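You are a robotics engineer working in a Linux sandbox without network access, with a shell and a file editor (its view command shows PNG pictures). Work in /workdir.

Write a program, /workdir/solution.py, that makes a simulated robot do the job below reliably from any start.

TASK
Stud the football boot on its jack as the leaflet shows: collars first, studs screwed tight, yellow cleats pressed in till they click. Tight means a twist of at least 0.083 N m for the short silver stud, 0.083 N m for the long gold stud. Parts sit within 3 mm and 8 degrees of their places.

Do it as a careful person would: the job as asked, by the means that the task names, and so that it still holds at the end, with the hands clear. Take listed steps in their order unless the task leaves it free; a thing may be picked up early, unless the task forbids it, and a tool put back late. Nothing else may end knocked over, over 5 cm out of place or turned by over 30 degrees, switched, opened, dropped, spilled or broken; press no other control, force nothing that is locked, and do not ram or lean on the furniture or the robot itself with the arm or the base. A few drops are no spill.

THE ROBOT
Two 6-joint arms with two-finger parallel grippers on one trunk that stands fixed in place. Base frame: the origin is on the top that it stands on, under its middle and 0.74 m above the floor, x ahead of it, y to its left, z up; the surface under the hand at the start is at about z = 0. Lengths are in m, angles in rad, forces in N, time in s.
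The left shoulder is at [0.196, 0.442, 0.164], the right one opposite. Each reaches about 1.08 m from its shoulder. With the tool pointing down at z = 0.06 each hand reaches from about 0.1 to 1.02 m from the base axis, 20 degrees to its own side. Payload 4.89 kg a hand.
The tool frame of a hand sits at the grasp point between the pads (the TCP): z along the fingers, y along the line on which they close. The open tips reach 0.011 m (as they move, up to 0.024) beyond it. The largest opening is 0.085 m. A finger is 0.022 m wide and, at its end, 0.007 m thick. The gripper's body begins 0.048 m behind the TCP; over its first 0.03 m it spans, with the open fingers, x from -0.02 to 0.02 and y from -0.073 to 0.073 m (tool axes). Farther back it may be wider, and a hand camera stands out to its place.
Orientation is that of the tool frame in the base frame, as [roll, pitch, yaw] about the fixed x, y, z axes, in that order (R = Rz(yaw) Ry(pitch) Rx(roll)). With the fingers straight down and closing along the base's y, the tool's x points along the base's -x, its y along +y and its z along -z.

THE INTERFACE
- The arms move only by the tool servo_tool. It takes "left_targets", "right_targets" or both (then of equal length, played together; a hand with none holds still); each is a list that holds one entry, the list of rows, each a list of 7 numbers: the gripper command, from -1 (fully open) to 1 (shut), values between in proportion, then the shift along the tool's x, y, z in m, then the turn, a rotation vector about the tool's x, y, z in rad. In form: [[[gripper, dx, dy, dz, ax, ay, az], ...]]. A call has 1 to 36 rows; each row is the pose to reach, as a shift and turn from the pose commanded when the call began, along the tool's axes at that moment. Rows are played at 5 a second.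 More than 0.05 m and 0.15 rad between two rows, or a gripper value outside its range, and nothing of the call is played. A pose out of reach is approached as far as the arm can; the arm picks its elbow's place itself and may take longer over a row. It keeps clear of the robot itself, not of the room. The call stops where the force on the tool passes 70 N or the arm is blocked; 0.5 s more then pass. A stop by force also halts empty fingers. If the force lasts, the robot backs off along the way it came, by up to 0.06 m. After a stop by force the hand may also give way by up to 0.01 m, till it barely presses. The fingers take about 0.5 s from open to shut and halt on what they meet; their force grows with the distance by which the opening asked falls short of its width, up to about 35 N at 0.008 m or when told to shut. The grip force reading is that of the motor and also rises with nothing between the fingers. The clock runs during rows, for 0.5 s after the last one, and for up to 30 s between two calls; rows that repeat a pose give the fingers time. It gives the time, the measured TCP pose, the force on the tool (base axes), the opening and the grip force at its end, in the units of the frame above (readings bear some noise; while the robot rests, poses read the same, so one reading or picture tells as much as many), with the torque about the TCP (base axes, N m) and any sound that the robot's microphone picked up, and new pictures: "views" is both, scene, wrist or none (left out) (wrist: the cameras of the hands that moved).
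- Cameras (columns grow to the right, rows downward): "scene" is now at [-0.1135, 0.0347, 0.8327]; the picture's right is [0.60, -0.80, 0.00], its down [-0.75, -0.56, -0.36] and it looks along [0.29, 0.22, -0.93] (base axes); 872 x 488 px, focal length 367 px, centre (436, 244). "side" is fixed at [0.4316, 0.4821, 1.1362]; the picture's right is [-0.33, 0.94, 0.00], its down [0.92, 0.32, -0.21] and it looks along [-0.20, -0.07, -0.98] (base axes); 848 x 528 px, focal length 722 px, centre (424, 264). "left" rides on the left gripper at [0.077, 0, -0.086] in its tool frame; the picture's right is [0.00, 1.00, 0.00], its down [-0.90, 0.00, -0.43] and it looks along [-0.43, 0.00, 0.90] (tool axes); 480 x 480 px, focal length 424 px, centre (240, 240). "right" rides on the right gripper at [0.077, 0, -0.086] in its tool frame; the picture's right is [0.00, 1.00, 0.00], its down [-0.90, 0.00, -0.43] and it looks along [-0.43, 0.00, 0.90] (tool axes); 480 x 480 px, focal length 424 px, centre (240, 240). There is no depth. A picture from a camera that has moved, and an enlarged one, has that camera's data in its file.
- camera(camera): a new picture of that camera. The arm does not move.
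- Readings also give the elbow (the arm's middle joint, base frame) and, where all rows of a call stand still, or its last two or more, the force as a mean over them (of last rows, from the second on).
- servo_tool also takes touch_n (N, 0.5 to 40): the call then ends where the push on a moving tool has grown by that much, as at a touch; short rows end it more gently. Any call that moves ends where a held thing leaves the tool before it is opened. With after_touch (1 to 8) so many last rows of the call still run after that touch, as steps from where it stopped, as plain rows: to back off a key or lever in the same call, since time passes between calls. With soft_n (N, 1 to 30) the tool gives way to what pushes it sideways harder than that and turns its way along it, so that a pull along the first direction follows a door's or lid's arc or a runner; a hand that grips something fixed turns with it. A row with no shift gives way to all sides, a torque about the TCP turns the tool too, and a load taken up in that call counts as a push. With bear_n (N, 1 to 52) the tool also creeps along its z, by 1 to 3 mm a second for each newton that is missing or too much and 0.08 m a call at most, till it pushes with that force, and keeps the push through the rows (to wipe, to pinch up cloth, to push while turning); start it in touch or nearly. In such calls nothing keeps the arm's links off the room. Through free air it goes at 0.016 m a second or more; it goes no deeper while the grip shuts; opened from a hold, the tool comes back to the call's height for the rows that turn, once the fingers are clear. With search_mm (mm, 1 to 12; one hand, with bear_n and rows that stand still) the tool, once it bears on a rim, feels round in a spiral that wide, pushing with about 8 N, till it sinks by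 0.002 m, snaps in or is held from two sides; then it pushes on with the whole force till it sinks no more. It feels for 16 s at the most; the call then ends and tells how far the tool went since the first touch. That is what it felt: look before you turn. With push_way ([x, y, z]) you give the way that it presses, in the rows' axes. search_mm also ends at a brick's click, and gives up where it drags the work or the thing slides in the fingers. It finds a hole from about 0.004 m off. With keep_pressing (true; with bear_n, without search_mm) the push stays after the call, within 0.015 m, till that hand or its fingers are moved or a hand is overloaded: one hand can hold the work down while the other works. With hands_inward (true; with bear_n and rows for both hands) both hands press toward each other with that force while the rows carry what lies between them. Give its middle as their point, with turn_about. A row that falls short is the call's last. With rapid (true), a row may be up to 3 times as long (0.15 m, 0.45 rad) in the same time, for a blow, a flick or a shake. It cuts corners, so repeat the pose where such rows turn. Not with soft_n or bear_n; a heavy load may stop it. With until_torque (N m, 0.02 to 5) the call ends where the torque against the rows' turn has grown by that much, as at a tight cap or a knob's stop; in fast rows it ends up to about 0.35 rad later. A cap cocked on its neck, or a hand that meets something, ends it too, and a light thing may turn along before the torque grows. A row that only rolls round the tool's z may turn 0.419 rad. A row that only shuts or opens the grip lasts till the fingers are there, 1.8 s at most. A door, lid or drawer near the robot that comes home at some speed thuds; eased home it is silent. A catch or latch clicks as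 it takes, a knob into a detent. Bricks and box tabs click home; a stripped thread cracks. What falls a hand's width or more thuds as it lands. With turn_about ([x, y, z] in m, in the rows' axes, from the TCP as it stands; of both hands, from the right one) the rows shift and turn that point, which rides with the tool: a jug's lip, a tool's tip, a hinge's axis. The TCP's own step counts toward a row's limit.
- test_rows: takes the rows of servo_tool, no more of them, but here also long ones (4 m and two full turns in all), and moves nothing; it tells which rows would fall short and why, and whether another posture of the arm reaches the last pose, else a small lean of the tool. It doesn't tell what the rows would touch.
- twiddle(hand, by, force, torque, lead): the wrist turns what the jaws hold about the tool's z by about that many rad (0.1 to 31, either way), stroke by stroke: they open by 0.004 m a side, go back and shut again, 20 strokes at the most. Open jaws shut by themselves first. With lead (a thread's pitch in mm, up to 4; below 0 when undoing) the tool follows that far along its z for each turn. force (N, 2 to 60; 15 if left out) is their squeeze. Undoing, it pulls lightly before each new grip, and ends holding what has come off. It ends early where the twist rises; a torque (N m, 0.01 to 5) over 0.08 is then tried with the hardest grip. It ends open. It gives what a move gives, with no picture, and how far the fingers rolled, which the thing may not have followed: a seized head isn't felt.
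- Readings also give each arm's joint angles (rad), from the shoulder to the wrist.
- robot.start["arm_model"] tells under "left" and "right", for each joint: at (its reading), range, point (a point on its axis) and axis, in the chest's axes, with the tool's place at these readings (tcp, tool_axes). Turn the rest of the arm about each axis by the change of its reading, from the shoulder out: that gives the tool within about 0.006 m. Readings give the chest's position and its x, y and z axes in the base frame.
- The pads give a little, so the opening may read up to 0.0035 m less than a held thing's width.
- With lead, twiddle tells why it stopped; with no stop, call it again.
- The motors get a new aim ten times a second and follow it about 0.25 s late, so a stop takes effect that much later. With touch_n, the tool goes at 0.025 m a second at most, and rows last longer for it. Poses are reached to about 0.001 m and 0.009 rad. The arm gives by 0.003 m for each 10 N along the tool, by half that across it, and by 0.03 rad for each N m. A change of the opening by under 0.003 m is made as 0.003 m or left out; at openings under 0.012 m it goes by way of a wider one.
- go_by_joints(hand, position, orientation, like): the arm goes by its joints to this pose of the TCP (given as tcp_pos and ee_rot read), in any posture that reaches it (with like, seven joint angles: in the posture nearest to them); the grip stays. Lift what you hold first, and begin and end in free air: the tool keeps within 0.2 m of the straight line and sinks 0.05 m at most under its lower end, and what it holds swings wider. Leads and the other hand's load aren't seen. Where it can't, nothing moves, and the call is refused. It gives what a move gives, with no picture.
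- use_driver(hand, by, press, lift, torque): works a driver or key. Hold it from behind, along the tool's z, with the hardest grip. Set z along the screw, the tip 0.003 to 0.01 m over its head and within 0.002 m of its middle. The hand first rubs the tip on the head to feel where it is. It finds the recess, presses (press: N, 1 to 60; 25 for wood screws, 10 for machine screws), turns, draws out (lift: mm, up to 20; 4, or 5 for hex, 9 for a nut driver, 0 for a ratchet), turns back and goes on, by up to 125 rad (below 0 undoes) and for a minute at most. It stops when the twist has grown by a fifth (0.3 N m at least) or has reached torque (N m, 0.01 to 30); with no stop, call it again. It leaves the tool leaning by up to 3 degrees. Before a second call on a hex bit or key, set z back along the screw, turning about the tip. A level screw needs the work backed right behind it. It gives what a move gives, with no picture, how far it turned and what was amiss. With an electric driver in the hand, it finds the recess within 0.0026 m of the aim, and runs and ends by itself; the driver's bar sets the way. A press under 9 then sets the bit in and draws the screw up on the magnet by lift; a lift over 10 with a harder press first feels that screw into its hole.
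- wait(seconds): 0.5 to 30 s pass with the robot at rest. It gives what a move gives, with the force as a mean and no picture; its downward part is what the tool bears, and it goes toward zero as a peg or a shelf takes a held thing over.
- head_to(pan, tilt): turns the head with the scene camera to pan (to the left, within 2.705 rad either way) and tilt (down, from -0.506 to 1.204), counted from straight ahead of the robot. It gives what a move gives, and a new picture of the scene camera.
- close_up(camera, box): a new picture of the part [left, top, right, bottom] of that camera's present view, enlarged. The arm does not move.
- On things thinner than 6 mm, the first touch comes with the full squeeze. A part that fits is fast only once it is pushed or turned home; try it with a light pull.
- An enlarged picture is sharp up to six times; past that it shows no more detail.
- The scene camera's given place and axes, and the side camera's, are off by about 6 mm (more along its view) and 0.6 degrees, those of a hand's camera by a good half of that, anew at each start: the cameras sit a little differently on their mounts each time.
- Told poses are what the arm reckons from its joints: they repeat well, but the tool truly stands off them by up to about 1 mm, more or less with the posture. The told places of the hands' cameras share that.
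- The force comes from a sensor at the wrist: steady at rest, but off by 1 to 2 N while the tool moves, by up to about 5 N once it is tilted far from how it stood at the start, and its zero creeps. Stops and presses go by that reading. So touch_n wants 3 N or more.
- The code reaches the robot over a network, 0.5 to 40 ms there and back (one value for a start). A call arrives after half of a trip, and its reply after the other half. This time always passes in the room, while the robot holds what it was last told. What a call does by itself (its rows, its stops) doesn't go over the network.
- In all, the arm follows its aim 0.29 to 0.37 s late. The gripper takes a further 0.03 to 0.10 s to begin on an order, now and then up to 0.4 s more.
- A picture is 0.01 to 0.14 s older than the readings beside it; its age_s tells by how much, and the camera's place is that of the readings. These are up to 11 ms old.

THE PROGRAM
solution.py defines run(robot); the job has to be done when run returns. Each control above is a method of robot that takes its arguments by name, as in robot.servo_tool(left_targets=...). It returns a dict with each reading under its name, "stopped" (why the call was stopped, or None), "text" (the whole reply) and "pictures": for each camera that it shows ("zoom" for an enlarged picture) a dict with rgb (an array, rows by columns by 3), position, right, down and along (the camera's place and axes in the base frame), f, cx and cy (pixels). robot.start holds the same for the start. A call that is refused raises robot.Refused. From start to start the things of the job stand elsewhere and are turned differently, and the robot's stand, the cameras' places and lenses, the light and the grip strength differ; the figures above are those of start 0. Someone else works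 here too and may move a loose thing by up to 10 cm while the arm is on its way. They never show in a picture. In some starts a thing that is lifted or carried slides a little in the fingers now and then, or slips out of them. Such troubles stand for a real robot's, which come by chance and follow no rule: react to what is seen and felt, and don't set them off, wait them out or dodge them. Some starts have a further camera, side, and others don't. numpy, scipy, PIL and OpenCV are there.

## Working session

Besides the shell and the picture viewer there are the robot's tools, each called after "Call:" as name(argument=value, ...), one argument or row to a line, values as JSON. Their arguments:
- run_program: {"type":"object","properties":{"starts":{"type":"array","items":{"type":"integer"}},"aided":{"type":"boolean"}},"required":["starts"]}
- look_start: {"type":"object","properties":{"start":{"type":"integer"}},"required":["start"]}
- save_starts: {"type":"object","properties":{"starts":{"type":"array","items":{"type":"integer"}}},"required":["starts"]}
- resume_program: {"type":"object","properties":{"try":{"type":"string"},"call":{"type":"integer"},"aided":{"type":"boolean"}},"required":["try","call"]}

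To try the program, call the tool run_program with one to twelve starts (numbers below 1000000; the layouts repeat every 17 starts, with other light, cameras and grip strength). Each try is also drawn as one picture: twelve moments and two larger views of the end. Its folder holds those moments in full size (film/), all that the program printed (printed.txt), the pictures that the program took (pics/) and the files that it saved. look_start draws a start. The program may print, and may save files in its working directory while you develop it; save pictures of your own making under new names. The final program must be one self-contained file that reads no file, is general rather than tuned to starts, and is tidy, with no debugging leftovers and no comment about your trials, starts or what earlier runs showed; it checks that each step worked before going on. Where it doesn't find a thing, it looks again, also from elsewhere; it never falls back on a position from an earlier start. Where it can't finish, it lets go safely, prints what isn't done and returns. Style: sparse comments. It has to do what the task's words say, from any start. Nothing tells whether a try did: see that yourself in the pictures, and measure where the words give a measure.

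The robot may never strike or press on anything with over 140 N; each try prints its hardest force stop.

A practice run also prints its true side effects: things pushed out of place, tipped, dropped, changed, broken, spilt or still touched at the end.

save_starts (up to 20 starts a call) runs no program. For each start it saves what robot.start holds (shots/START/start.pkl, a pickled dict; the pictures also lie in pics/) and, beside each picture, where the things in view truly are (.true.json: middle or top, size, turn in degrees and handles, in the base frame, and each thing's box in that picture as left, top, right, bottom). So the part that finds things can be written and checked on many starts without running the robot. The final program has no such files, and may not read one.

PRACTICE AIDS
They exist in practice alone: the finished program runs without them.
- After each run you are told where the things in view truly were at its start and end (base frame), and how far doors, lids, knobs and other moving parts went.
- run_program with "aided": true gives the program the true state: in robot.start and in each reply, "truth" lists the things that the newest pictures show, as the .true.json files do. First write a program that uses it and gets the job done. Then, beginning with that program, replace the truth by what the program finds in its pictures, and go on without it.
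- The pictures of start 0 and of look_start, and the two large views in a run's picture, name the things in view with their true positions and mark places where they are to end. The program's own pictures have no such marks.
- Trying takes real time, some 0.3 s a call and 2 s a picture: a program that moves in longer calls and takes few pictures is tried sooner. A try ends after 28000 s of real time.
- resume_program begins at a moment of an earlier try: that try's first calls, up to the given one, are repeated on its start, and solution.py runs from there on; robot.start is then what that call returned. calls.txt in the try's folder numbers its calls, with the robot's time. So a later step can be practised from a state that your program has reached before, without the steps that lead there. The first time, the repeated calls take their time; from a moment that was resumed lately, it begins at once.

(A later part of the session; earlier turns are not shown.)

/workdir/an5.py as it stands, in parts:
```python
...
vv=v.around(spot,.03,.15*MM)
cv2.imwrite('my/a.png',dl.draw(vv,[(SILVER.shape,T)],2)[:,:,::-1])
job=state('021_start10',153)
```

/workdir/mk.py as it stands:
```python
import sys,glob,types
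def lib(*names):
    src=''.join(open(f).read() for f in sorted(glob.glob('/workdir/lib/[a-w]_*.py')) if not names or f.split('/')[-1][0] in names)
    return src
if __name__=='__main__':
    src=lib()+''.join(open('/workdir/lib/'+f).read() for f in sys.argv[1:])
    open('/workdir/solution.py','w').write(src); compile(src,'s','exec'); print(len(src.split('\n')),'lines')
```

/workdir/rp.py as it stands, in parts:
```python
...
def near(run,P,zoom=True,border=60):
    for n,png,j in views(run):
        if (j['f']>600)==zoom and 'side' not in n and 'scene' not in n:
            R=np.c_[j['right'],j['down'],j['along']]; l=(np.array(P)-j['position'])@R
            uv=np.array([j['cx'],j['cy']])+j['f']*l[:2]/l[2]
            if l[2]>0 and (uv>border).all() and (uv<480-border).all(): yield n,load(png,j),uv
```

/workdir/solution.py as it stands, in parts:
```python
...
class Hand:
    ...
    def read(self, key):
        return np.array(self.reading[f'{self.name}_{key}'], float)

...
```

Call:
run_program(
  starts=[116,117,118,119,120,121],
)

```text
start 116: the program ran to its end; ended at 2349 s after 1485 calls; force stops 0; side effects: none; picture: runs/042_start116/film.png
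truly, at the start (base frame, m): red stud collar middle [0.235, 0.34, 0.02], turned -90.0 degrees; red stud collar middle [0.249, 0.376, 0.012], turned -86.0 degrees; red stud collar middle [0.251, 0.42, 0.012], turned -89.0 degrees; red stud collar middle [0.295, 0.34, 0.02], turned -90.0 degrees; red stud collar middle [0.295, 0.39, 0.02], turned -90.0 degrees; red stud collar middle [0.295, 0.44, 0.02], turned -90.0 degrees; short silver stud middle [0.086, -0.193, 0.006], turned -148.0 degrees; short silver stud middle [0.568, -0.108, 0.006], turned 180.0 degrees; short silver stud middle [0.142, 0.034, 0.006], turned -162.0 degrees; long gold stud middle [0.203, 0.169, 0.006], turned -93.0 degrees; long gold stud middle [0.351, 0.042, 0.006], turned 159.0 degrees; yellow cleat middle [0.371, 0.14, 0.004], turned -165.0 degrees; yellow cleat middle [0.407, 0.013, 0.004], turned -179.0 degrees; leaflet middle [0.543, 0.151, 0.133], turned -89.0 degrees
truly, at the end (base frame, m): red stud collar middle [0.331, 0.124, 0.122], turned 3.0 degrees; red stud collar middle [0.286, 0.074, 0.122], turned -142.0 degrees; red stud collar middle [0.329, 0.074, 0.122], turned -145.0 degrees; red stud collar middle [0.322, 0.234, 0.122], turned -129.0 degrees; red stud collar middle [0.279, 0.123, 0.122], turned -26.0 degrees; red stud collar middle [0.288, 0.234, 0.122], turned -100.0 degrees; short silver stud middle [0.286, 0.074, 0.125], turned -58.0 degrees; short silver stud middle [0.331, 0.124, 0.125], turned -70.0 degrees; short silver stud middle [0.329, 0.074, 0.125], turned 139.0 degrees; short silver stud middle [0.279, 0.124, 0.125], turned 140.0 degrees; long gold stud middle [0.288, 0.234, 0.128], turned 22.0 degrees; long gold stud middle [0.322, 0.234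, 0.128], turned 23.0 degrees; yellow cleat middle [0.306, 0.099, 0.121], turned -91.0 degrees; yellow cleat middle [0.309, 0.044, 0.121], turned -90.0 degrees
The boot is studded.
troubles 0 calls 1485

start 117: the program ran to its end; ended at 2381 s after 1504 calls; force stops 0; side effects: none; picture: runs/042_start117/film.png
truly, at the start (base frame, m): red stud collar middle [0.352, 0.293, 0.012], turned -84.0 degrees; red stud collar middle [0.335, 0.34, 0.02], turned -90.0 degrees; red stud collar middle [0.348, 0.39, 0.016], turned -89.0 degrees; red stud collar middle [0.395, 0.29, 0.02], turned -90.0 degrees; red stud collar middle [0.379, 0.352, 0.012], turned -96.0 degrees; red stud collar middle [0.395, 0.39, 0.02], turned -90.0 degrees; short silver stud middle [0.263, -0.178, 0.006], turned 78.0 degrees; short silver stud middle [0.239, 0.079, 0.006], turned 27.0 degrees; short silver stud middle [0.568, -0.262, 0.006], turned 133.0 degrees; short silver stud middle [0.612, -0.046, 0.006], turned 16.0 degrees; long gold stud middle [0.269, -0.051, 0.006], turned -85.0 degrees; long gold stud middle [0.407, -0.251, 0.006], turned -91.0 degrees; yellow cleat middle [0.634, -0.088, 0.004], turned -47.0 degrees; yellow cleat middle [0.524, -0.058, 0.004], turned 148.0 degrees; leaflet middle [0.597, 0.225, 0.133], turned -88.0 degrees; small brush wheel middle [0.395, -0.355, 0.017], turned -90.0 degrees
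truly, at the end (base frame, m): red stud collar middle [0.385, 0.024, 0.122], turned -21.0 degrees; red stud collar middle [0.379, 0.074, 0.122], turned -29.0 degrees; red stud collar middle [0.431, 0.074, 0.122], turned -18.0 degrees; red stud collar middle [0.421, 0.184, 0.122], turned -149.0 degrees; red stud collar middle [0.429, 0.024, 0.122], turned -178.0 degrees; red stud collar middle [0.389, 0.184, 0.122], turned -132.0 degrees; short silver stud middle [0.428, 0.024, 0.125], turned 24.0 degrees; short silver stud middle [0.379, 0.074, 0.125], turned 112.0 degrees; short silver stud middle [0.385, 0.024, 0.125], turned 170.0 degrees; short silver stud middle [0.431, 0.074, 0.125], turned -70.0 degrees; long gold stud middle [0.422, 0.184, 0.128], turned -100.0 degrees; long gold stud middle [0.388, 0.184, 0.128], turned 22.0 degrees; yellow cleat middle [0.409, -0.006, 0.121], turned -90.0 degrees; yellow cleat middle [0.406, 0.049, 0.121], turned -89.0 degrees
Held up: a long gold stud is not where it should be
The boot is studded.
troubles 1 calls 1504

start 118: the program ran to its end; ended at 1991 s after 1261 calls; force stops 0; side effects: none; picture: runs/042_start118/film.png
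truly, at the start (base frame, m): red stud collar middle [0.335, 0.44, 0.02], turned -90.0 degrees; red stud collar middle [0.335, 0.49, 0.02], turned -90.0 degrees; red stud collar middle [0.351, 0.527, 0.012], turned -88.0 degrees; red stud collar middle [0.395, 0.441, 0.02], turned -86.0 degrees; red stud collar middle [0.376, 0.487, 0.012], turned -116.0 degrees; red stud collar middle [0.395, 0.54, 0.02], turned -90.0 degrees; short silver stud middle [0.429, -0.095, 0.006], turned 116.0 degrees; short silver stud middle [0.228, -0.001, 0.006], turned 82.0 degrees; short silver stud middle [0.303, -0.113, 0.006], turned 37.0 degrees; short silver stud middle [0.319, 0.213, 0.006], turned 54.0 degrees; long gold stud middle [0.183, -0.053, 0.006], turned -178.0 degrees; long gold stud middle [0.22, 0.052, 0.006], turned -54.0 degrees; yellow cleat middle [0.442, 0.126, 0.004], turned 60.0 degrees; yellow cleat middle [0.49, 0.2, 0.004], turned -166.0 degrees; small brush wheel middle [0.395, -0.205, 0.017], turned -90.0 degrees; leaflet middle [0.639, 0.25, 0.133], turned -90.0 degrees
truly, at the end (base frame, m): red stud collar middle [0.431, 0.224, 0.122], turned -23.0 degrees; red stud collar middle [0.379, 0.224, 0.122], turned -40.0 degrees; red stud collar middle [0.428, 0.174, 0.122], turned -66.0 degrees; red stud collar middle [0.422, 0.333, 0.122], turned -134.0 degrees; red stud collar middle [0.386, 0.174, 0.122], turned 132.0 degrees; red stud collar middle [0.388, 0.334, 0.122], turned -117.0 degrees; short silver stud middle [0.429, 0.174, 0.125], turned 83.0 degrees; short silver stud middle [0.379, 0.224, 0.125], turned 155.0 degrees; short silver stud middle [0.431, 0.224, 0.125], turned 111.0 degrees; short silver stud middle [0.386, 0.174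, 0.125], turned 4.0 degrees; long gold stud middle [0.422, 0.334, 0.128], turned -37.0 degrees; long gold stud middle [0.388, 0.334, 0.128], turned 171.0 degrees; yellow cleat middle [0.409, 0.144, 0.121], turned -90.0 degrees; yellow cleat middle [0.406, 0.199, 0.121], turned 91.0 degrees
The boot is studded.
troubles 0 calls 1261

start 119: the program ran to its end; ended at 2303 s after 1363 calls; force stops 0; side effects: none; picture: runs/042_start119/film.png
truly, at the start (base frame, m): red stud collar middle [0.286, 0.404, 0.016], turned -81.0 degrees; red stud collar middle [0.306, 0.453, 0.012], turned -93.0 degrees; red stud collar middle [0.285, 0.49, 0.02], turned -90.0 degrees; red stud collar middle [0.345, 0.39, 0.02], turned -90.0 degrees; red stud collar middle [0.345, 0.44, 0.02], turned -90.0 degrees; red stud collar middle [0.345, 0.49, 0.02], turned -90.0 degrees; short silver stud middle [0.235, 0.091, 0.006], turned 105.0 degrees; short silver stud middle [0.136, -0.002, 0.006], turned -148.0 degrees; short silver stud middle [0.468, -0.047, 0.006], turned 132.0 degrees; short silver stud middle [0.461, 0.07, 0.006], turned -128.0 degrees; long gold stud middle [0.184, -0.067, 0.006], turned 13.0 degrees; long gold stud middle [0.269, 0.183, 0.006], turned -58.0 degrees; yellow cleat middle [0.304, 0.138, 0.004], turned -119.0 degrees; yellow cleat middle [0.418, 0.098, 0.004], turned -178.0 degrees; leaflet middle [0.589, 0.199, 0.133], turned -90.0 degrees
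truly, at the end (base frame, m): red stud collar middle [0.335, 0.124, 0.122], turned -87.0 degrees; red stud collar middle [0.379, 0.124, 0.122], turned -116.0 degrees; red stud collar middle [0.381, 0.174, 0.122], turned 5.0 degrees; red stud collar middle [0.371, 0.284, 0.122], turned -36.0 degrees; red stud collar middle [0.329, 0.174, 0.122], turned -147.0 degrees; red stud collar middle [0.338, 0.284, 0.122], turned -115.0 degrees; short silver stud middle [0.379, 0.124, 0.125], turned -127.0 degrees; short silver stud middle [0.329, 0.174, 0.125], turned 150.0 degrees; short silver stud middle [0.381, 0.174, 0.125], turned 35.0 degrees; short silver stud middle [0.336, 0.124, 0.125], turned -126.0 degrees; long gold stud middle [0.338, 0.284, 0.128], turned 111.0 degrees; long gold stud middle [0.372, 0.284, 0.128], turned 36.0 degrees; yellow cleat middle [0.359, 0.094, 0.121], turned -90.0 degrees; yellow cleat middle [0.356, 0.149, 0.121], turned -89.0 degrees
Held up: the fingers missed a short silver stud
Held up: stopped in row 4 (left hand): the held thing left the tool; the commanded pose is now the measured one
Held up: the fingers missed a red collar
The boot is studded.
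troubles 3 calls 1363

start 120: the program ran to its end; ended at 2474 s after 1663 calls; force stops 0; side effects: none; picture: runs/042_start120/film.png
truly, at the start (base frame, m): red stud collar middle [0.335, 0.44, 0.02], turned -90.0 degrees; red stud collar middle [0.344, 0.475, 0.012], turned -87.0 degrees; red stud collar middle [0.335, 0.54, 0.02], turned -90.0 degrees; red stud collar middle [0.395, 0.44, 0.02], turned -90.0 degrees; red stud collar middle [0.395, 0.49, 0.02], turned -90.0 degrees; red stud collar middle [0.378, 0.538, 0.012], turned -100.0 degrees; short silver stud middle [0.249, 0.316, 0.006], turned 136.0 degrees; short silver stud middle [0.197, 0.023, 0.006], turned 56.0 degrees; short silver stud middle [0.456, -0.128, 0.006], turned -2.0 degrees; short silver stud middle [0.16, -0.037, 0.006], turned -94.0 degrees; long gold stud middle [0.272, 0.266, 0.006], turned 172.0 degrees; long gold stud middle [0.209, 0.162, 0.006], turned 48.0 degrees; yellow cleat middle [0.498, 0.207, 0.004], turned -109.0 degrees; yellow cleat middle [0.376, 0.135, 0.004], turned 146.0 degrees; leaflet middle [0.635, 0.234, 0.133], turned -90.0 degrees
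truly, at the end (base frame, m): red stud collar middle [0.379, 0.224, 0.122], turned -59.0 degrees; red stud collar middle [0.429, 0.174, 0.122], turned 53.0 degrees; red stud collar middle [0.431, 0.224, 0.122], turned -54.0 degrees; red stud collar middle [0.422, 0.334, 0.122], turned -133.0 degrees; red stud collar middle [0.388, 0.334, 0.122], turned -156.0 degrees; red stud collar middle [0.385, 0.174, 0.122], turned 172.0 degrees; short silver stud middle [0.386, 0.174, 0.125], turned 96.0 degrees; short silver stud middle [0.429, 0.174, 0.125], turned 111.0 degrees; short silver stud middle [0.379, 0.224, 0.125], turned 33.0 degrees; short silver stud middle [0.431, 0.224, 0.125], turned 152.0 degrees; long gold stud middle [0.388, 0.334, 0.128], turned 23.0 degrees; long gold stud middle [0.422, 0.334, 0.128], turned 142.0 degrees; yellow cleat middle [0.409, 0.144, 0.121], turned -91.0 degrees; yellow cleat middle [0.406, 0.199, 0.121], turned 90.0 degrees
The boot is studded.
troubles 0 calls 1663

start 121: the program ran to its end; ended at 2103 s after 1275 calls; force stops 0; side effects: none; picture: runs/042_start121/film.png
truly, at the start (base frame, m): red stud collar middle [0.285, 0.44, 0.02], turned -90.0 degrees; red stud collar middle [0.298, 0.496, 0.016], turned -93.0 degrees; red stud collar middle [0.304, 0.542, 0.012], turned -92.0 degrees; red stud collar middle [0.345, 0.44, 0.02], turned -90.0 degrees; red stud collar middle [0.346, 0.489, 0.02], turned -83.0 degrees; red stud collar middle [0.342, 0.525, 0.016], turned -95.0 degrees; short silver stud middle [0.2, 0.079, 0.006], turned 95.0 degrees; short silver stud middle [0.206, 0.228, 0.006], turned -37.0 degrees; short silver stud middle [0.088, 0.008, 0.006], turned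 117.0 degrees; short silver stud middle [0.22, 0.015, 0.006], turned 134.0 degrees; long gold stud middle [0.326, 0.132, 0.006], turned 68.0 degrees; long gold stud middle [0.399, -0.113, 0.006], turned -61.0 degrees; yellow cleat middle [0.464, -0.086, 0.004], turned -174.0 degrees; yellow cleat middle [0.415, 0.178, 0.004], turned 32.0 degrees; leaflet middle [0.591, 0.242, 0.133], turned -89.0 degrees; small brush wheel middle [0.345, -0.205, 0.017], turned -90.0 degrees
truly, at the end (base frame, m): red stud collar middle [0.329, 0.224, 0.122], turned -8.0 degrees; red stud collar middle [0.381, 0.224, 0.122], turned -52.0 degrees; red stud collar middle [0.379, 0.174, 0.122], turned -12.0 degrees; red stud collar middle [0.372, 0.334, 0.122], turned -133.0 degrees; red stud collar middle [0.338, 0.334, 0.122], turned -37.0 degrees; red stud collar middle [0.336, 0.174, 0.122], turned -99.0 degrees; short silver stud middle [0.336, 0.174, 0.125], turned -55.0 degrees; short silver stud middle [0.381, 0.224, 0.125], turned -134.0 degrees; short silver stud middle [0.329, 0.224, 0.125], turned -95.0 degrees; short silver stud middle [0.379, 0.174, 0.125], turned -144.0 degrees; long gold stud middle [0.372, 0.334, 0.128], turned -102.0 degrees; long gold stud middle [0.338, 0.334, 0.128], turned -41.0 degrees; yellow cleat middle [0.359, 0.144, 0.121], turned 88.0 degrees; yellow cleat middle [0.356, 0.199, 0.121], turned -89.0 degrees
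The boot is studded.
troubles 0 calls 1275
```

```bash
cd /workdir && for s in 116 117 118 119 120 121; do echo == $s; grep -E "screwed|pressed|searched" runs/042_start$s/notes.txt | cut -c1-110; done
```

```text
== 116
589 screwed [110.,106.7,90.,96.7,100.,106.7] 37.91 -260.00 70.00
765 screwed [106.7,123.3,90.,86.7,96.7,100.] 37.89 -115.00 215.00
946 screwed [96.7,96.7,83.3,106.7,106.7,116.7] 37.90 -150.00 180.00
1127 screwed [100.,100.,93.3,96.7,106.7,123.3] 37.90 -200.00 130.00
1279 screwed [96.7,120.,106.7,113.3] 37.88 -220.00 110.00
1426 screwed [90.,113.3,120.,106.7] 37.82 -220.00 105.00
1455 pressed True [-0.3,-0.3,-0.7] [-4.8,2.9,16.5]
1482 pressed True [-0.2,-0.1,-0.8] [-4.2,2.6,16.6]
== 117
627 screwed [103.3,86.7,90.,123.3,93.3,110.] 37.92 -115.00 215.00
789 screwed [106.7,96.7,126.7,86.7,110.] 37.88 -170.00 160.00
947 screwed [93.3,83.3,116.7,103.3,116.7] 37.86 -110.00 220.00
1095 screwed [106.7,110.,96.7,123.3] 37.88 -200.00 130.00
1265 screwed [83.3,83.3,123.3,80.,96.7,140.] 37.87 -215.00 115.00
1442 screwed [116.7,90.,83.3,103.3,86.7,110.] 37.92 -215.00 110.00
1472 pressed True [0.,-0.7,-0.3] [-5.8,3.7,19.9]
1501 pressed True [0.1,-0.7,-0.6] [-6.3,3.5,24.2]
== 118
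537 screwed [126.7,136.7,130.] 37.89 -205.00 120.00
669 screwed [153.3,153.3,140.] 37.87 -135.00 195.00
805 screwed [113.3,130.,130.] 37.92 -230.00 100.00
936 screwed [156.7,140.,133.3] 38.11 -80.00 250.00
1068 screwed [130.,130.,140.] 37.87 -90.00 240.00
1201 screwed [143.3,160.,133.3] 37.83 -240.00 90.00
1231 pressed True [-0.4,-0.4,-0.4] [-5.1,2.6,21.4]
1259 pressed True [-0.7,-0.2,-0.3] [-3.7,0.6,16.8]
== 119
622 screwed [70.,106.7,113.3,113.3,106.7,130.] 37.98 -255.00 70.00
762 screwed [126.7,103.3,106.7] 37.86 -200.00 130.00
898 screwed [130.,126.7,140.] 37.81 -175.00 155.00
1030 screwed [100.,140.,96.7] 37.81 -120.00 210.00
1166 screwed [120.,133.3,130.] 37.85 -215.00 110.00
1300 screwed [130.,133.3,100.] 37.85 -80.00 245.00
1334 pressed True [0.1,-0.4,-0.6] [-1.8,3.3,21.1]
1360 pressed True [-0.6,-0.1,-0.3] [-2.9,2.,14.1]
== 120
571 screwed [100.,113.3,103.3,100.,113.3,133.3] 37.91 -265.00 60.00
801 screwed [93.3,73.3,90.,100.,113.3,113.3] 37.89 -90.00 240.00
1073 screwed [106.7,83.3,106.7,86.7,103.3,100.] 37.83 -125.00 200.00
1256 screwed [110.,93.3,96.7,96.7,106.7,110.] 37.85 -80.00 250.00
1438 screwed [103.3,103.3,90.,96.7,110.,113.3] 37.81 -240.00 90.00
1602 screwed [93.3,106.7,80.,116.7,120.] 37.81 -240.00 90.00
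1632 pressed True [-0.5,-0.,-0.7] [-5.2,2.8,22.]
1661 pressed True [-0.4,-0.5,-0.5] [-5.3,0.9,22.]
== 121
531 screwed [140.,130.,96.7] 38.00 -265.00 65.00
670 screwed [106.7,120.,156.7] 37.90 -130.00 195.00
805 screwed [110.,130.,130.] 37.80 -80.00 250.00
934 screwed [156.7,143.3,133.3] 37.89 -225.00 100.00
1071 screwed [130.,140.,143.3] 37.82 -245.00 85.00
1212 screwed [160.,123.3,140.] 37.87 -240.00 85.00
1244 pressed True [-1.1,-0.6,-0.9] [-5.3,3.5,21.]
1272 pressed True [-1.2,-0.4,-0.4] [-5.6,1.3,22.2]
```

View /workdir/runs/042_start119/film.png

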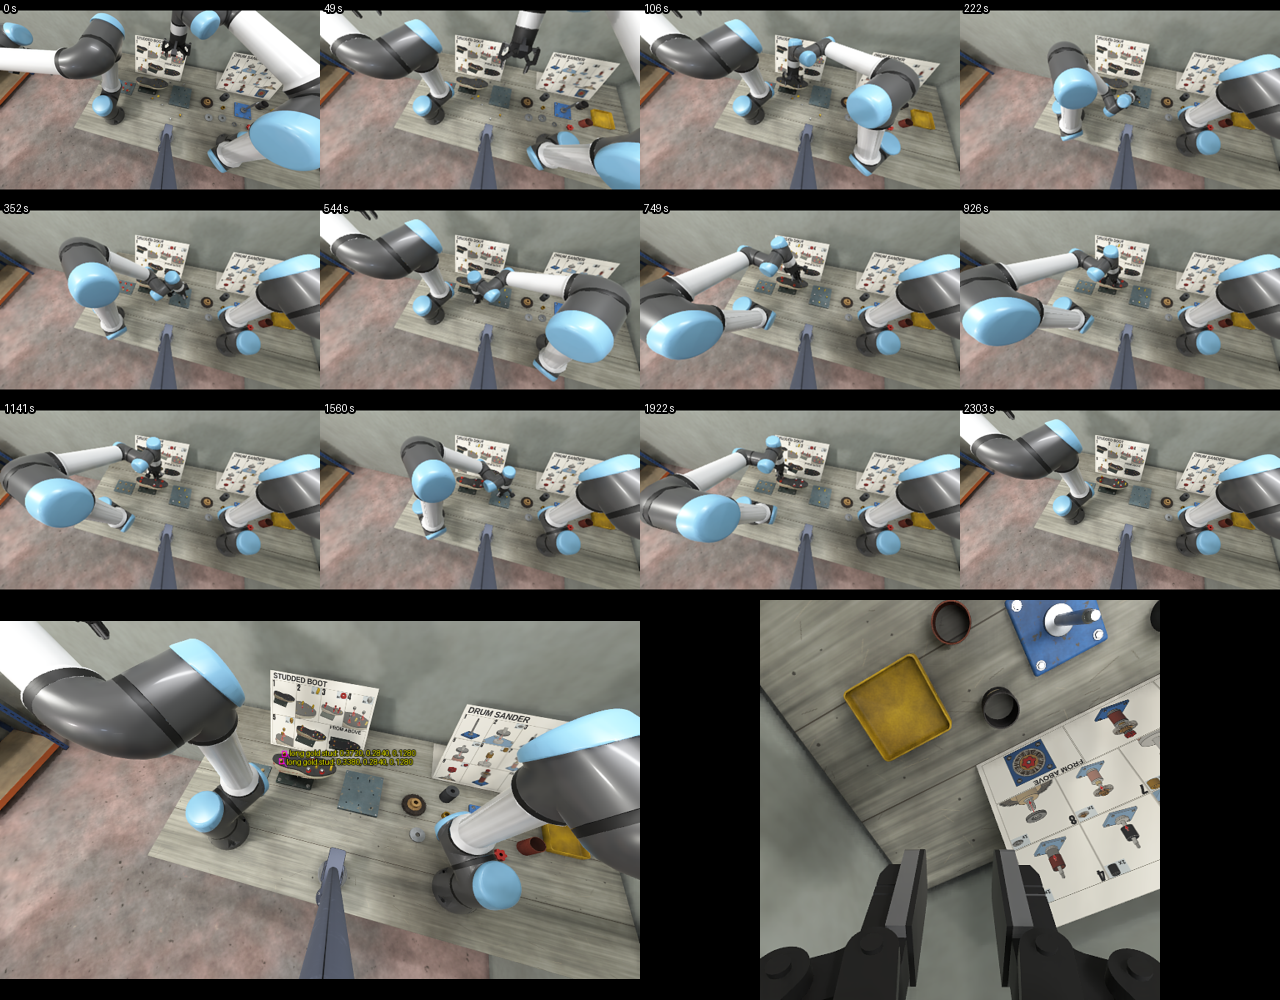

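```bash
cd /workdir && cp -r lib lib_bak_042 && python3 fin.py /workdir/solution.py && wc -l solution.py && grep -nE "note\(|DEV|pickle|open\(|truth|traceback" solution.py; python3 -c "import ast;ast.parse(open('/workdir/solution.py').read());print('ok')"; md5sum solution.py; cp solution.py my/final_043.py
```

```text
1973 lines
unused local edges eye
unused global _
unused global _
unused global _
unused global _
undefined set()
1972 solution.py
ok
8b17f905ed1c2d10dd4c8aa80fd45b76  solution.py
```

Call:
run_program(
  starts=[122,123,124,125,126,127],
)

```text
start 122: the program ran to its end; ended at 2176 s after 1443 calls; force stops 0; side effects: none; picture: runs/043_start122/film.png
truly, at the start (base frame, m): red stud collar middle [0.285, 0.19, 0.02], turned -90.0 degrees; red stud collar middle [0.284, 0.241, 0.02], turned -86.0 degrees; red stud collar middle [0.285, 0.29, 0.02], turned -90.0 degrees; red stud collar middle [0.328, 0.186, 0.012], turned -87.0 degrees; red stud collar middle [0.326, 0.234, 0.012], turned -81.0 degrees; red stud collar middle [0.342, 0.277, 0.016], turned -83.0 degrees; short silver stud middle [0.102, -0.193, 0.006], turned -121.0 degrees; short silver stud middle [0.534, -0.278, 0.006], turned -20.0 degrees; short silver stud middle [0.188, -0.171, 0.006], turned -130.0 degrees; short silver stud middle [0.23, 0.014, 0.006], turned -121.0 degrees; long gold stud middle [0.347, -0.381, 0.006], turned 13.0 degrees; long gold stud middle [0.273, -0.044, 0.006], turned -86.0 degrees; yellow cleat middle [0.25, -0.135, 0.004], turned -47.0 degrees; yellow cleat middle [0.436, -0.045, 0.004], turned -164.0 degrees; leaflet middle [0.588, 0.019, 0.133], turned -88.0 degrees; small brush wheel middle [0.345,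 -0.455, 0.017], turned -90.0 degrees
truly, at the end (base frame, m): red stud collar middle [0.338, 0.084, 0.122], turned -130.0 degrees; red stud collar middle [0.372, 0.084, 0.122], turned -164.0 degrees; red stud collar middle [0.329, -0.026, 0.122], turned 24.0 degrees; red stud collar middle [0.335, -0.076, 0.122], turned -156.0 degrees; red stud collar middle [0.378, -0.076, 0.122], turned -176.0 degrees; red stud collar middle [0.381, -0.026, 0.122], turned 108.0 degrees; short silver stud middle [0.329, -0.026, 0.125], turned -39.0 degrees; short silver stud middle [0.381, -0.026, 0.125], turned -71.0 degrees; short silver stud middle [0.378, -0.076, 0.125], turned 138.0 degrees; short silver stud middle [0.335, -0.076, 0.125], turned -131.0 degrees; long gold stud middle [0.372, 0.084, 0.128], turned -41.0 degrees; long gold stud middle [0.338, 0.084, 0.128], turned 142.0 degrees; yellow cleat middle [0.356, -0.051, 0.121], turned -88.0 degrees; yellow cleat middle [0.359, -0.106, 0.121], turned -90.0 degrees
Held up: a yellow cleat is not where it should be
The boot is studded.

start 123: the program ran to its end; ended at 2228 s after 1413 calls; force stops 0; side effects: none; picture: runs/043_start123/film.png
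truly, at the start (base frame, m): red stud collar middle [0.335, 0.24, 0.02], turned -90.0 degrees; red stud collar middle [0.336, 0.289, 0.02], turned -86.0 degrees; red stud collar middle [0.351, 0.34, 0.015], turned -85.0 degrees; red stud collar middle [0.373, 0.247, 0.012], turned -107.0 degrees; red stud collar middle [0.395, 0.29, 0.02], turned -90.0 degrees; red stud collar middle [0.395, 0.34, 0.02], turned -90.0 degrees; short silver stud middle [0.256, -0.211, 0.006], turned 65.0 degrees; short silver stud middle [0.243, 0.053, 0.006], turned -64.0 degrees; short silver stud middle [0.308, -0.043, 0.006], turned -49.0 degrees; short silver stud middle [0.551, -0.177, 0.006], turned -169.0 degrees; long gold stud middle [0.19, 0.082, 0.006], turned 112.0 degrees; long gold stud middle [0.53, -0.227, 0.006], turned -8.0 degrees; yellow cleat middle [0.584, -0.267, 0.004], turned -77.0 degrees; yellow cleat middle [0.471, -0.033, 0.004], turned 162.0 degrees; leaflet middle [0.619, 0.067, 0.133], turned -91.0 degrees; small brush wheel middle [0.395, -0.405, 0.017], turned -90.0 degrees
truly, at the end (base frame, m): red stud collar middle [0.422, 0.134, 0.122], turned -102.0 degrees; red stud collar middle [0.379, 0.024, 0.122], turned -140.0 degrees; red stud collar middle [0.429, -0.026, 0.122], turned 179.0 degrees; red stud collar middle [0.386, -0.026, 0.122], turned -179.0 degrees; red stud collar middle [0.431, 0.024, 0.122], turned -10.0 degrees; red stud collar middle [0.388, 0.134, 0.122], turned -100.0 degrees; short silver stud middle [0.428, -0.026, 0.125], turned 74.0 degrees; short silver stud middle [0.379, 0.024, 0.125], turned -75.0 degrees; short silver stud middle [0.431, 0.024, 0.125], turned -55.0 degrees; short silver stud middle [0.385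, -0.026, 0.125], turned -117.0 degrees; long gold stud middle [0.422, 0.134, 0.128], turned -42.0 degrees; long gold stud middle [0.388, 0.134, 0.128], turned 140.0 degrees; yellow cleat middle [0.406, -0.001, 0.121], turned -89.0 degrees
The boot is studded.

start 124: the program ran to its end; ended at 2385 s after 1489 calls; force stops 0; side effects: none; picture: runs/043_start124/film.png
truly, at the start (base frame, m): red stud collar middle [0.299, 0.492, 0.016], turned -88.0 degrees; red stud collar middle [0.306, 0.536, 0.012], turned -99.0 degrees; red stud collar middle [0.281, 0.576, 0.016], turned -84.0 degrees; red stud collar middle [0.345, 0.49, 0.02], turned -90.0 degrees; red stud collar middle [0.345, 0.54, 0.02], turned -90.0 degrees; red stud collar middle [0.345, 0.59, 0.02], turned -90.0 degrees; short silver stud middle [0.233, 0.265, 0.006], turned -7.0 degrees; short silver stud middle [0.464, -0.033, 0.006], turned -120.0 degrees; short silver stud middle [0.51, 0.062, 0.006], turned -178.0 degrees; short silver stud middle [0.443, 0.187, 0.006], turned -139.0 degrees; long gold stud middle [0.113, 0.045, 0.006], turned -173.0 degrees; long gold stud middle [0.409, 0.235, 0.006], turned -12.0 degrees; yellow cleat middle [0.397, 0.186, 0.004], turned 17.0 degrees; yellow cleat middle [0.455, 0.299, 0.004], turned 95.0 degrees; small brush wheel middle [0.345, -0.155, 0.017], turned -90.0 degrees; leaflet middle [0.593, 0.31, 0.133], turned -90.0 degrees
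truly, at the end (base frame, m): red stud collar middle [0.329, 0.274, 0.122], turned -178.0 degrees; red stud collar middle [0.379, 0.224, 0.122], turned -4.0 degrees; red stud collar middle [0.335, 0.224, 0.122], turned -62.0 degrees; red stud collar middle [0.381, 0.274, 0.122], turned 123.0 degrees; red stud collar middle [0.338, 0.384, 0.122], turned -100.0 degrees; red stud collar middle [0.372, 0.384, 0.122], turned 169.0 degrees; short silver stud middle [0.329, 0.274, 0.125], turned -132.0 degrees; short silver stud middle [0.381, 0.274, 0.125], turned -132.0 degrees; short silver stud middle [0.379, 0.224, 0.125], turned 142.0 degrees; short silver stud middle [0.336, 0.224, 0.125], turned -129.0 degrees; long gold stud middle [0.372, 0.384, 0.128], turned 20.0 degrees; long gold stud middle [0.338, 0.384, 0.128], turned 4.0 degrees; yellow cleat middle [0.359, 0.194, 0.121], turned -89.0 degrees; yellow cleat middle [0.356, 0.249, 0.121], turned 90.0 degrees
The boot is studded.

start 125: the program ran to its end; ended at 3149 s after 1828 calls; force stops 0; side effects: none; picture: runs/043_start125/film.png
truly, at the start (base frame, m): red stud collar middle [0.306, 0.404, 0.012], turned -92.0 degrees; red stud collar middle [0.308, 0.452, 0.012], turned -97.0 degrees; red stud collar middle [0.306, 0.491, 0.012], turned -83.0 degrees; red stud collar middle [0.345, 0.39, 0.02], turned -90.0 degrees; red stud collar middle [0.345, 0.44, 0.02], turned -90.0 degrees; red stud collar middle [0.345, 0.49, 0.02], turned -90.0 degrees; short silver stud middle [0.286, 0.098, 0.006], turned 74.0 degrees; short silver stud middle [0.239, 0.127, 0.006], turned -64.0 degrees; short silver stud middle [0.135, 0.005, 0.006], turned -78.0 degrees; short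 silver stud middle [0.208, 0.061, 0.006], turned -43.0 degrees; long gold stud middle [0.403, 0.092, 0.006], turned -122.0 degrees; long gold stud middle [0.588, -0.049, 0.006], turned -27.0 degrees; yellow cleat middle [0.45, 0.034, 0.004], turned 79.0 degrees; yellow cleat middle [0.366, -0.156, 0.004], turned -46.0 degrees; leaflet middle [0.59, 0.219, 0.133], turned -89.0 degrees
truly, at the end (base frame, m): red stud collar middle [0.378, 0.124, 0.122], turned -95.0 degrees; red stud collar middle [0.329, 0.174, 0.122], turned -46.0 degrees; red stud collar middle [0.336, 0.124, 0.122], turned -156.0 degrees; red stud collar middle [0.372, 0.284, 0.122], turned -56.0 degrees; red stud collar middle [0.381, 0.174, 0.122], turned -14.0 degrees; red stud collar middle [0.338, 0.284, 0.122], turned -101.0 degrees; short silver stud middle [0.381, 0.174, 0.125], turned 50.0 degrees; short silver stud middle [0.239, 0.127, 0.006], turned -64.0 degrees; short silver stud middle [0.329, 0.174, 0.125], turned 159.0 degrees; short silver stud middle [0.379, 0.124, 0.125], turned 115.0 degrees; long gold stud middle [0.338, 0.284, 0.128], turned -37.0 degrees; long gold stud middle [0.372, 0.284, 0.128], turned -10.0 degrees; yellow cleat middle [0.356, 0.149, 0.121], turned -90.0 degrees; yellow cleat middle [0.359, 0.094, 0.121], turned 90.0 degrees
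Held up: no free way
Held up: no free way
Held up: no free way
Held up: no free way
Held up: no free way
Held up: no free way
Held up: the fingers missed a red collar
Not done: 1 of 4 short silver studs

start 126: the program ran to its end; ended at 2365 s after 1591 calls; force stops 0; side effects: none; picture: runs/043_start126/film.png
truly, at the start (base frame, m): red stud collar middle [0.285, 0.19, 0.02], turned -90.0 degrees; red stud collar middle [0.299, 0.234, 0.016], turned -125.0 degrees; red stud collar middle [0.305, 0.289, 0.012], turned -87.0 degrees; red stud collar middle [0.345, 0.19, 0.02], turned -90.0 degrees; red stud collar middle [0.345, 0.24, 0.02], turned -90.0 degrees; red stud collar middle [0.345, 0.29, 0.02], turned -90.0 degrees; short silver stud middle [0.212, -0.116, 0.006], turned 57.0 degrees; short silver stud middle [0.423, -0.424, 0.006], turned -72.0 degrees; short silver stud middle [0.188, -0.344, 0.006], turned -48.0 degrees; short silver stud middle [0.215, 0.014, 0.006], turned 163.0 degrees; long gold stud middle [0.125, -0.154, 0.006], turned -24.0 degrees; long gold stud middle [0.547, -0.272, 0.006], turned 92.0 degrees; yellow cleat middle [0.467, -0.204, 0.004], turned -136.0 degrees; yellow cleat middle [0.302, -0.113, 0.004], turned -85.0 degrees; leaflet middle [0.564, 0.096, 0.133], turned -93.0 degrees
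truly, at the end (base frame, m): red stud collar middle [0.338, 0.084, 0.122], turned -87.0 degrees; red stud collar middle [0.335, -0.076, 0.122], turned 152.0 degrees; red stud collar middle [0.378, -0.076, 0.122], turned -63.0 degrees; red stud collar middle [0.372, 0.084, 0.122], turned -89.0 degrees; red stud collar middle [0.381, -0.026, 0.122], turned 167.0 degrees; red stud collar middle [0.329, -0.026, 0.122], turned 5.0 degrees; short silver stud middle [0.335, -0.076, 0.125], turned 137.0 degrees; short silver stud middle [0.378, -0.076, 0.125], turned -40.0 degrees; short silver stud middle [0.381, -0.026, 0.125], turned 140.0 degrees; short silver stud middle [0.329, -0.026, 0.125], turned -83.0 degrees; long gold stud middle [0.372, 0.084, 0.128], turned 144.0 degrees; long gold stud middle [0.338, 0.084, 0.128], turned 82.0 degrees; yellow cleat middle [0.359, -0.106, 0.121], turned -89.0 degrees; yellow cleat middle [0.356, -0.051, 0.121], turned -89.0 degrees
The boot is studded.

start 127: the program ran to its end; ended at 3051 s after 1650 calls; force stops 0; side effects: fb collar4 on the floor; picture: runs/043_start127/film.png
truly, at the start (base frame, m): red stud collar middle [0.332, 0.354, 0.016], turned -95.0 degrees; red stud collar middle [0.335, 0.39, 0.02], turned -90.0 degrees; red stud collar middle [0.348, 0.442, 0.016], turned -90.0 degrees; red stud collar middle [0.395, 0.34, 0.02], turned -90.0 degrees; red stud collar middle [0.376, 0.383, 0.012], turned -73.0 degrees; red stud collar middle [0.395, 0.44, 0.02], turned -90.0 degrees; short silver stud middle [0.209, 0.091, 0.006], turned 10.0 degrees; short silver stud middle [0.283, -0.237, 0.006], turned -43.0 degrees; short silver stud middle [0.275, -0.195, 0.006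], turned 87.0 degrees; short silver stud middle [0.355, -0.189, 0.006], turned -107.0 degrees; long gold stud middle [0.223, -0.173, 0.006], turned 8.0 degrees; long gold stud middle [0.511, -0.194, 0.006], turned 165.0 degrees; yellow cleat middle [0.542, -0.016, 0.004], turned 115.0 degrees; yellow cleat middle [0.619, -0.067, 0.004], turned 152.0 degrees; leaflet middle [0.586, 0.238, 0.133], turned -97.0 degrees
truly, at the end (base frame, m): red stud collar middle [0.428, 0.074, 0.122], turned 56.0 degrees; red stud collar middle [0.431, 0.124, 0.122], turned 34.0 degrees; red stud collar middle [0.379, 0.124, 0.122], turned -11.0 degrees; red stud collar middle [0.388, 0.234, 0.122], turned -71.0 degrees; red stud collar middle [0.638, 0.703, -0.731], turned -91.0 degrees; red stud collar middle [0.422, 0.234, 0.122], turned -56.0 degrees; short silver stud middle [0.379, 0.124, 0.125], turned -144.0 degrees; short silver stud middle [0.431, 0.124, 0.125], turned -72.0 degrees; short silver stud middle [0.429, 0.074, 0.125], turned 114.0 degrees; short silver stud middle [0.336, -0.14, 0.016], turned 88.0 degrees; long gold stud middle [0.388, 0.234, 0.128], turned 136.0 degrees; long gold stud middle [0.422, 0.234, 0.128], turned 137.0 degrees; yellow cleat middle [0.409, 0.044, 0.121], turned -90.0 degrees; yellow cleat middle [0.406, 0.099, 0.121], turned -90.0 degrees
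Held up: a yellow cleat is not where it should be
Held up: stopped in row 13 (left hand): the held thing left the tool; the commanded pose is now the measured one
Not done: 1 of 6 red collars, 1 of 4 short silver studs
```

```bash
cd /workdir && cat rp.py; grep -n "left the tool" -B6 -A3 runs/043_start127/calls.txt | cut -c1-260; ls runs/043_start127/pics | wc -l; ls runs/043_start123/film; head -c 600 runs/043_start125/calls.txt
```

```text
# views from a run's own pictures folder
from off import *
import glob,json
def views(run):
    out=[]
    for f in sorted(glob.glob(f'/workdir/runs/{run}/pics/*.json')):
        if '.true' in f: continue
        j=json.load(open(f))
        if 'position' not in j: continue
        out.append((f.split('/')[-1][:-5],f[:-5]+'.png',j))
    return out
def load(png,j):
    R=np.c_[j['right'],j['down'],j['along']]; u,_,vt=np.linalg.svd(R)
    return View(np.ascontiguousarray(cv2.imread(png)[...,::-1]),pose(j['position'],u@vt),j['f'],(j['cx']-.5,j['cy']-.5))
def near(run,P,zoom=True,border=60):
    for n,png,j in views(run):
        if (j['f']>600)==zoom and 'side' not in n and 'scene' not in n:
            R=np.c_[j['right'],j['down'],j['along']]; l=(np.array(P)-j['position'])@R
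            uv=np.array([j['cx'],j['cy']])+j['f']*l[:2]/l[2]
            if l[2]>0 and (uv>border).all() and (uv<480-border).all(): yield n,load(png,j),uv
686
00_0s.png
01_53s.png
02_117s.png
03_202s.png
04_321s.png
05_498s.png
06_806s.png
07_992s.png
08_1221s.png
09_1502s.png
10_1849s.png
11_2228s.png
1 4.9 s servo_tool
2 7.2 s servo_tool
3 9.8 s servo_tool
4 11.6 s servo_tool
5 11.7 s close_up
6 13.3 s servo_tool
7 13.3 s close_up
8 13.3 s close_up
9 13.7 s camera
10 14.9 s servo_tool
11 14.9 s camera
12 16.4 s servo_tool
13 16.4 s camera
14 18.4 s servo_tool
15 18.5 s camera
16 19.7 s servo_tool
17 19.7 s camera
18 21.2 s servo_tool
19 21.2 s camera
20 23.1 s servo_tool
21 23.1 s camera
22 24.3 s servo_tool
23 24.3 s camera
24 25.8 s servo_tool
25 25.8 s camera
26 27.9 s servo_tool
27 27.9 s camera
28 29.1 s servo_tool
29 29.1 s camera
30 30.6 s servo_tool
31 30.6 s camera
32 35.0 s servo
```

View /workdir/runs/043_start125/film.png

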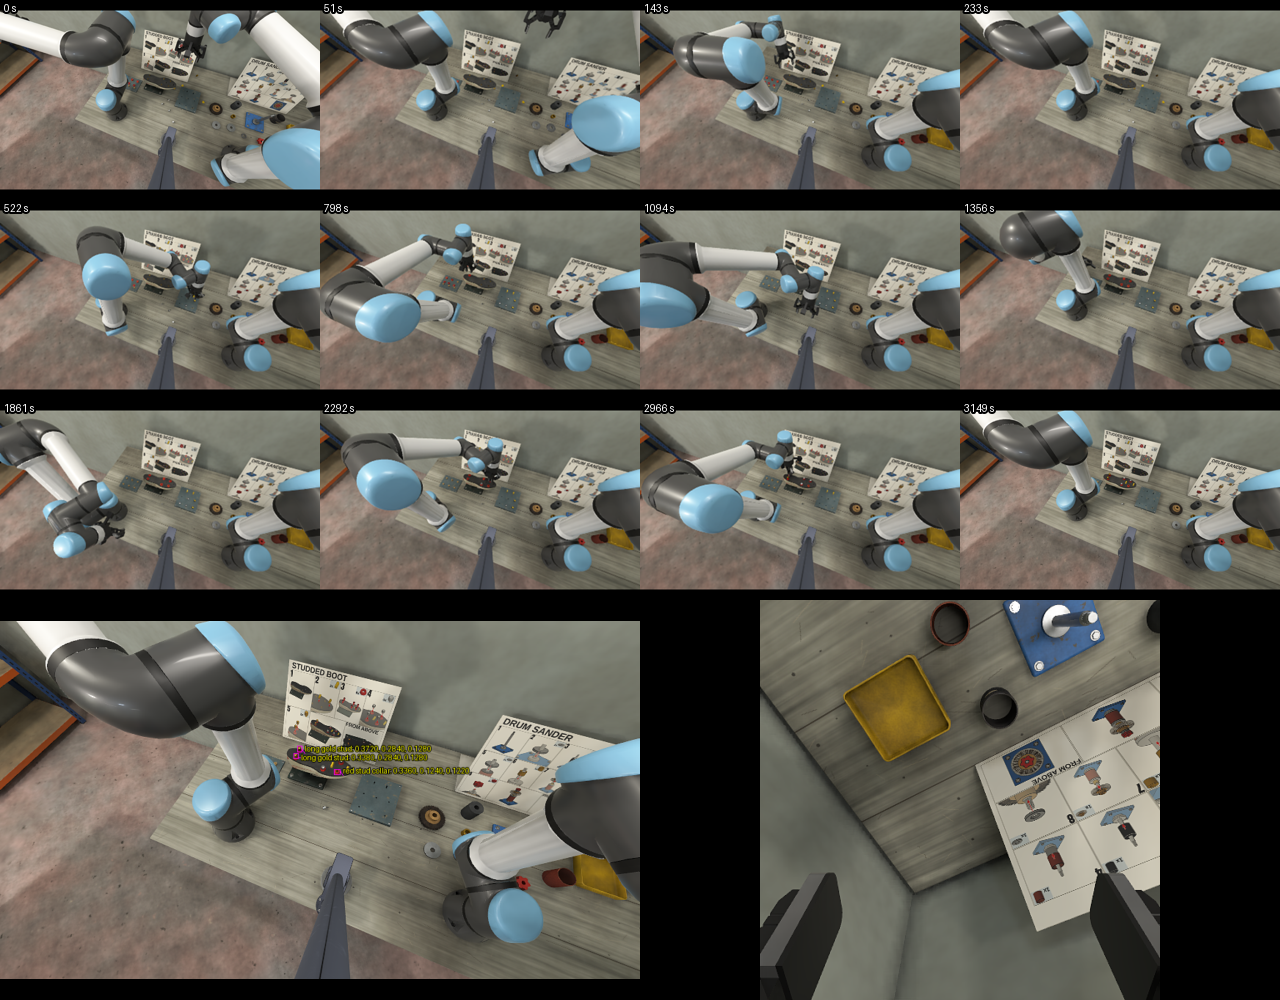

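```bash
cd /workdir && cat > dg.py <<'EOF'
from rp import *
P=np.array([.239,.127,.006])
L=list(near('043_start125',P,True,20)); print([(n,np.round(uv).tolist(),round(v.f)) for n,v,uv in L])
W=list(near('043_start125',P,False,20)); print([(n) for n,v,uv in W])
ims=[]
for n,v,uv in L[:6]:
    im=v.rgb.copy(); cv2.circle(im,tuple(int(x) for x in uv),60,(255,0,0),1); cv2.putText(im,n,(5,20),0,.6,(255,255,0),2); ims.append(cv2.resize(im,(320,320)))
for n,v,uv in W[:12-len(ims)]:
    u,w=[int(x) for x in np.clip(uv,40,440)]; im=cv2.resize(v.rgb[w-40:w+40,u-40:u+40],(320,320)); cv2.putText(im,n,(5,20),0,.6,(255,255,0),2); ims.append(im)
while len(ims)%4: ims.append(ims[0]*0)
cv2.imwrite('my/a.png',np.vstack([np.hstack(ims[i:i+4]) for i in range(0,len(ims),4)])[...,::-1])
EOF
python3 dg.py
```

```text
[('099_zoom', [233.0, 230.0], 1769), ('785_zoom', [335.0, 70.0], 1800), ('856_zoom', [274.0, 391.0], 1769), ('858_zoom', [230.0, 309.0], 1769)]
['011_left', '013_left', '015_left', '031_left', '033_left', '036_left', '045_right', '048_right', '050_right', '054_right', '1002_left', '1014_left', '1021_left', '1031_left', '170_left', '173_left', '563_left', '565_left', '574_right', '621_left', '638_left', '648_left', '657_left', '666_left', '681_left', '684_left', '693_right', '738_left', '748_left', '758_left', '767_left', '775_left', '783_left', '801_left', '803_left', '811_right', '852_right', '861_right', '875_left', '894_left', '934_left', '936_left', '944_right', '985_left', '992_left']
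```

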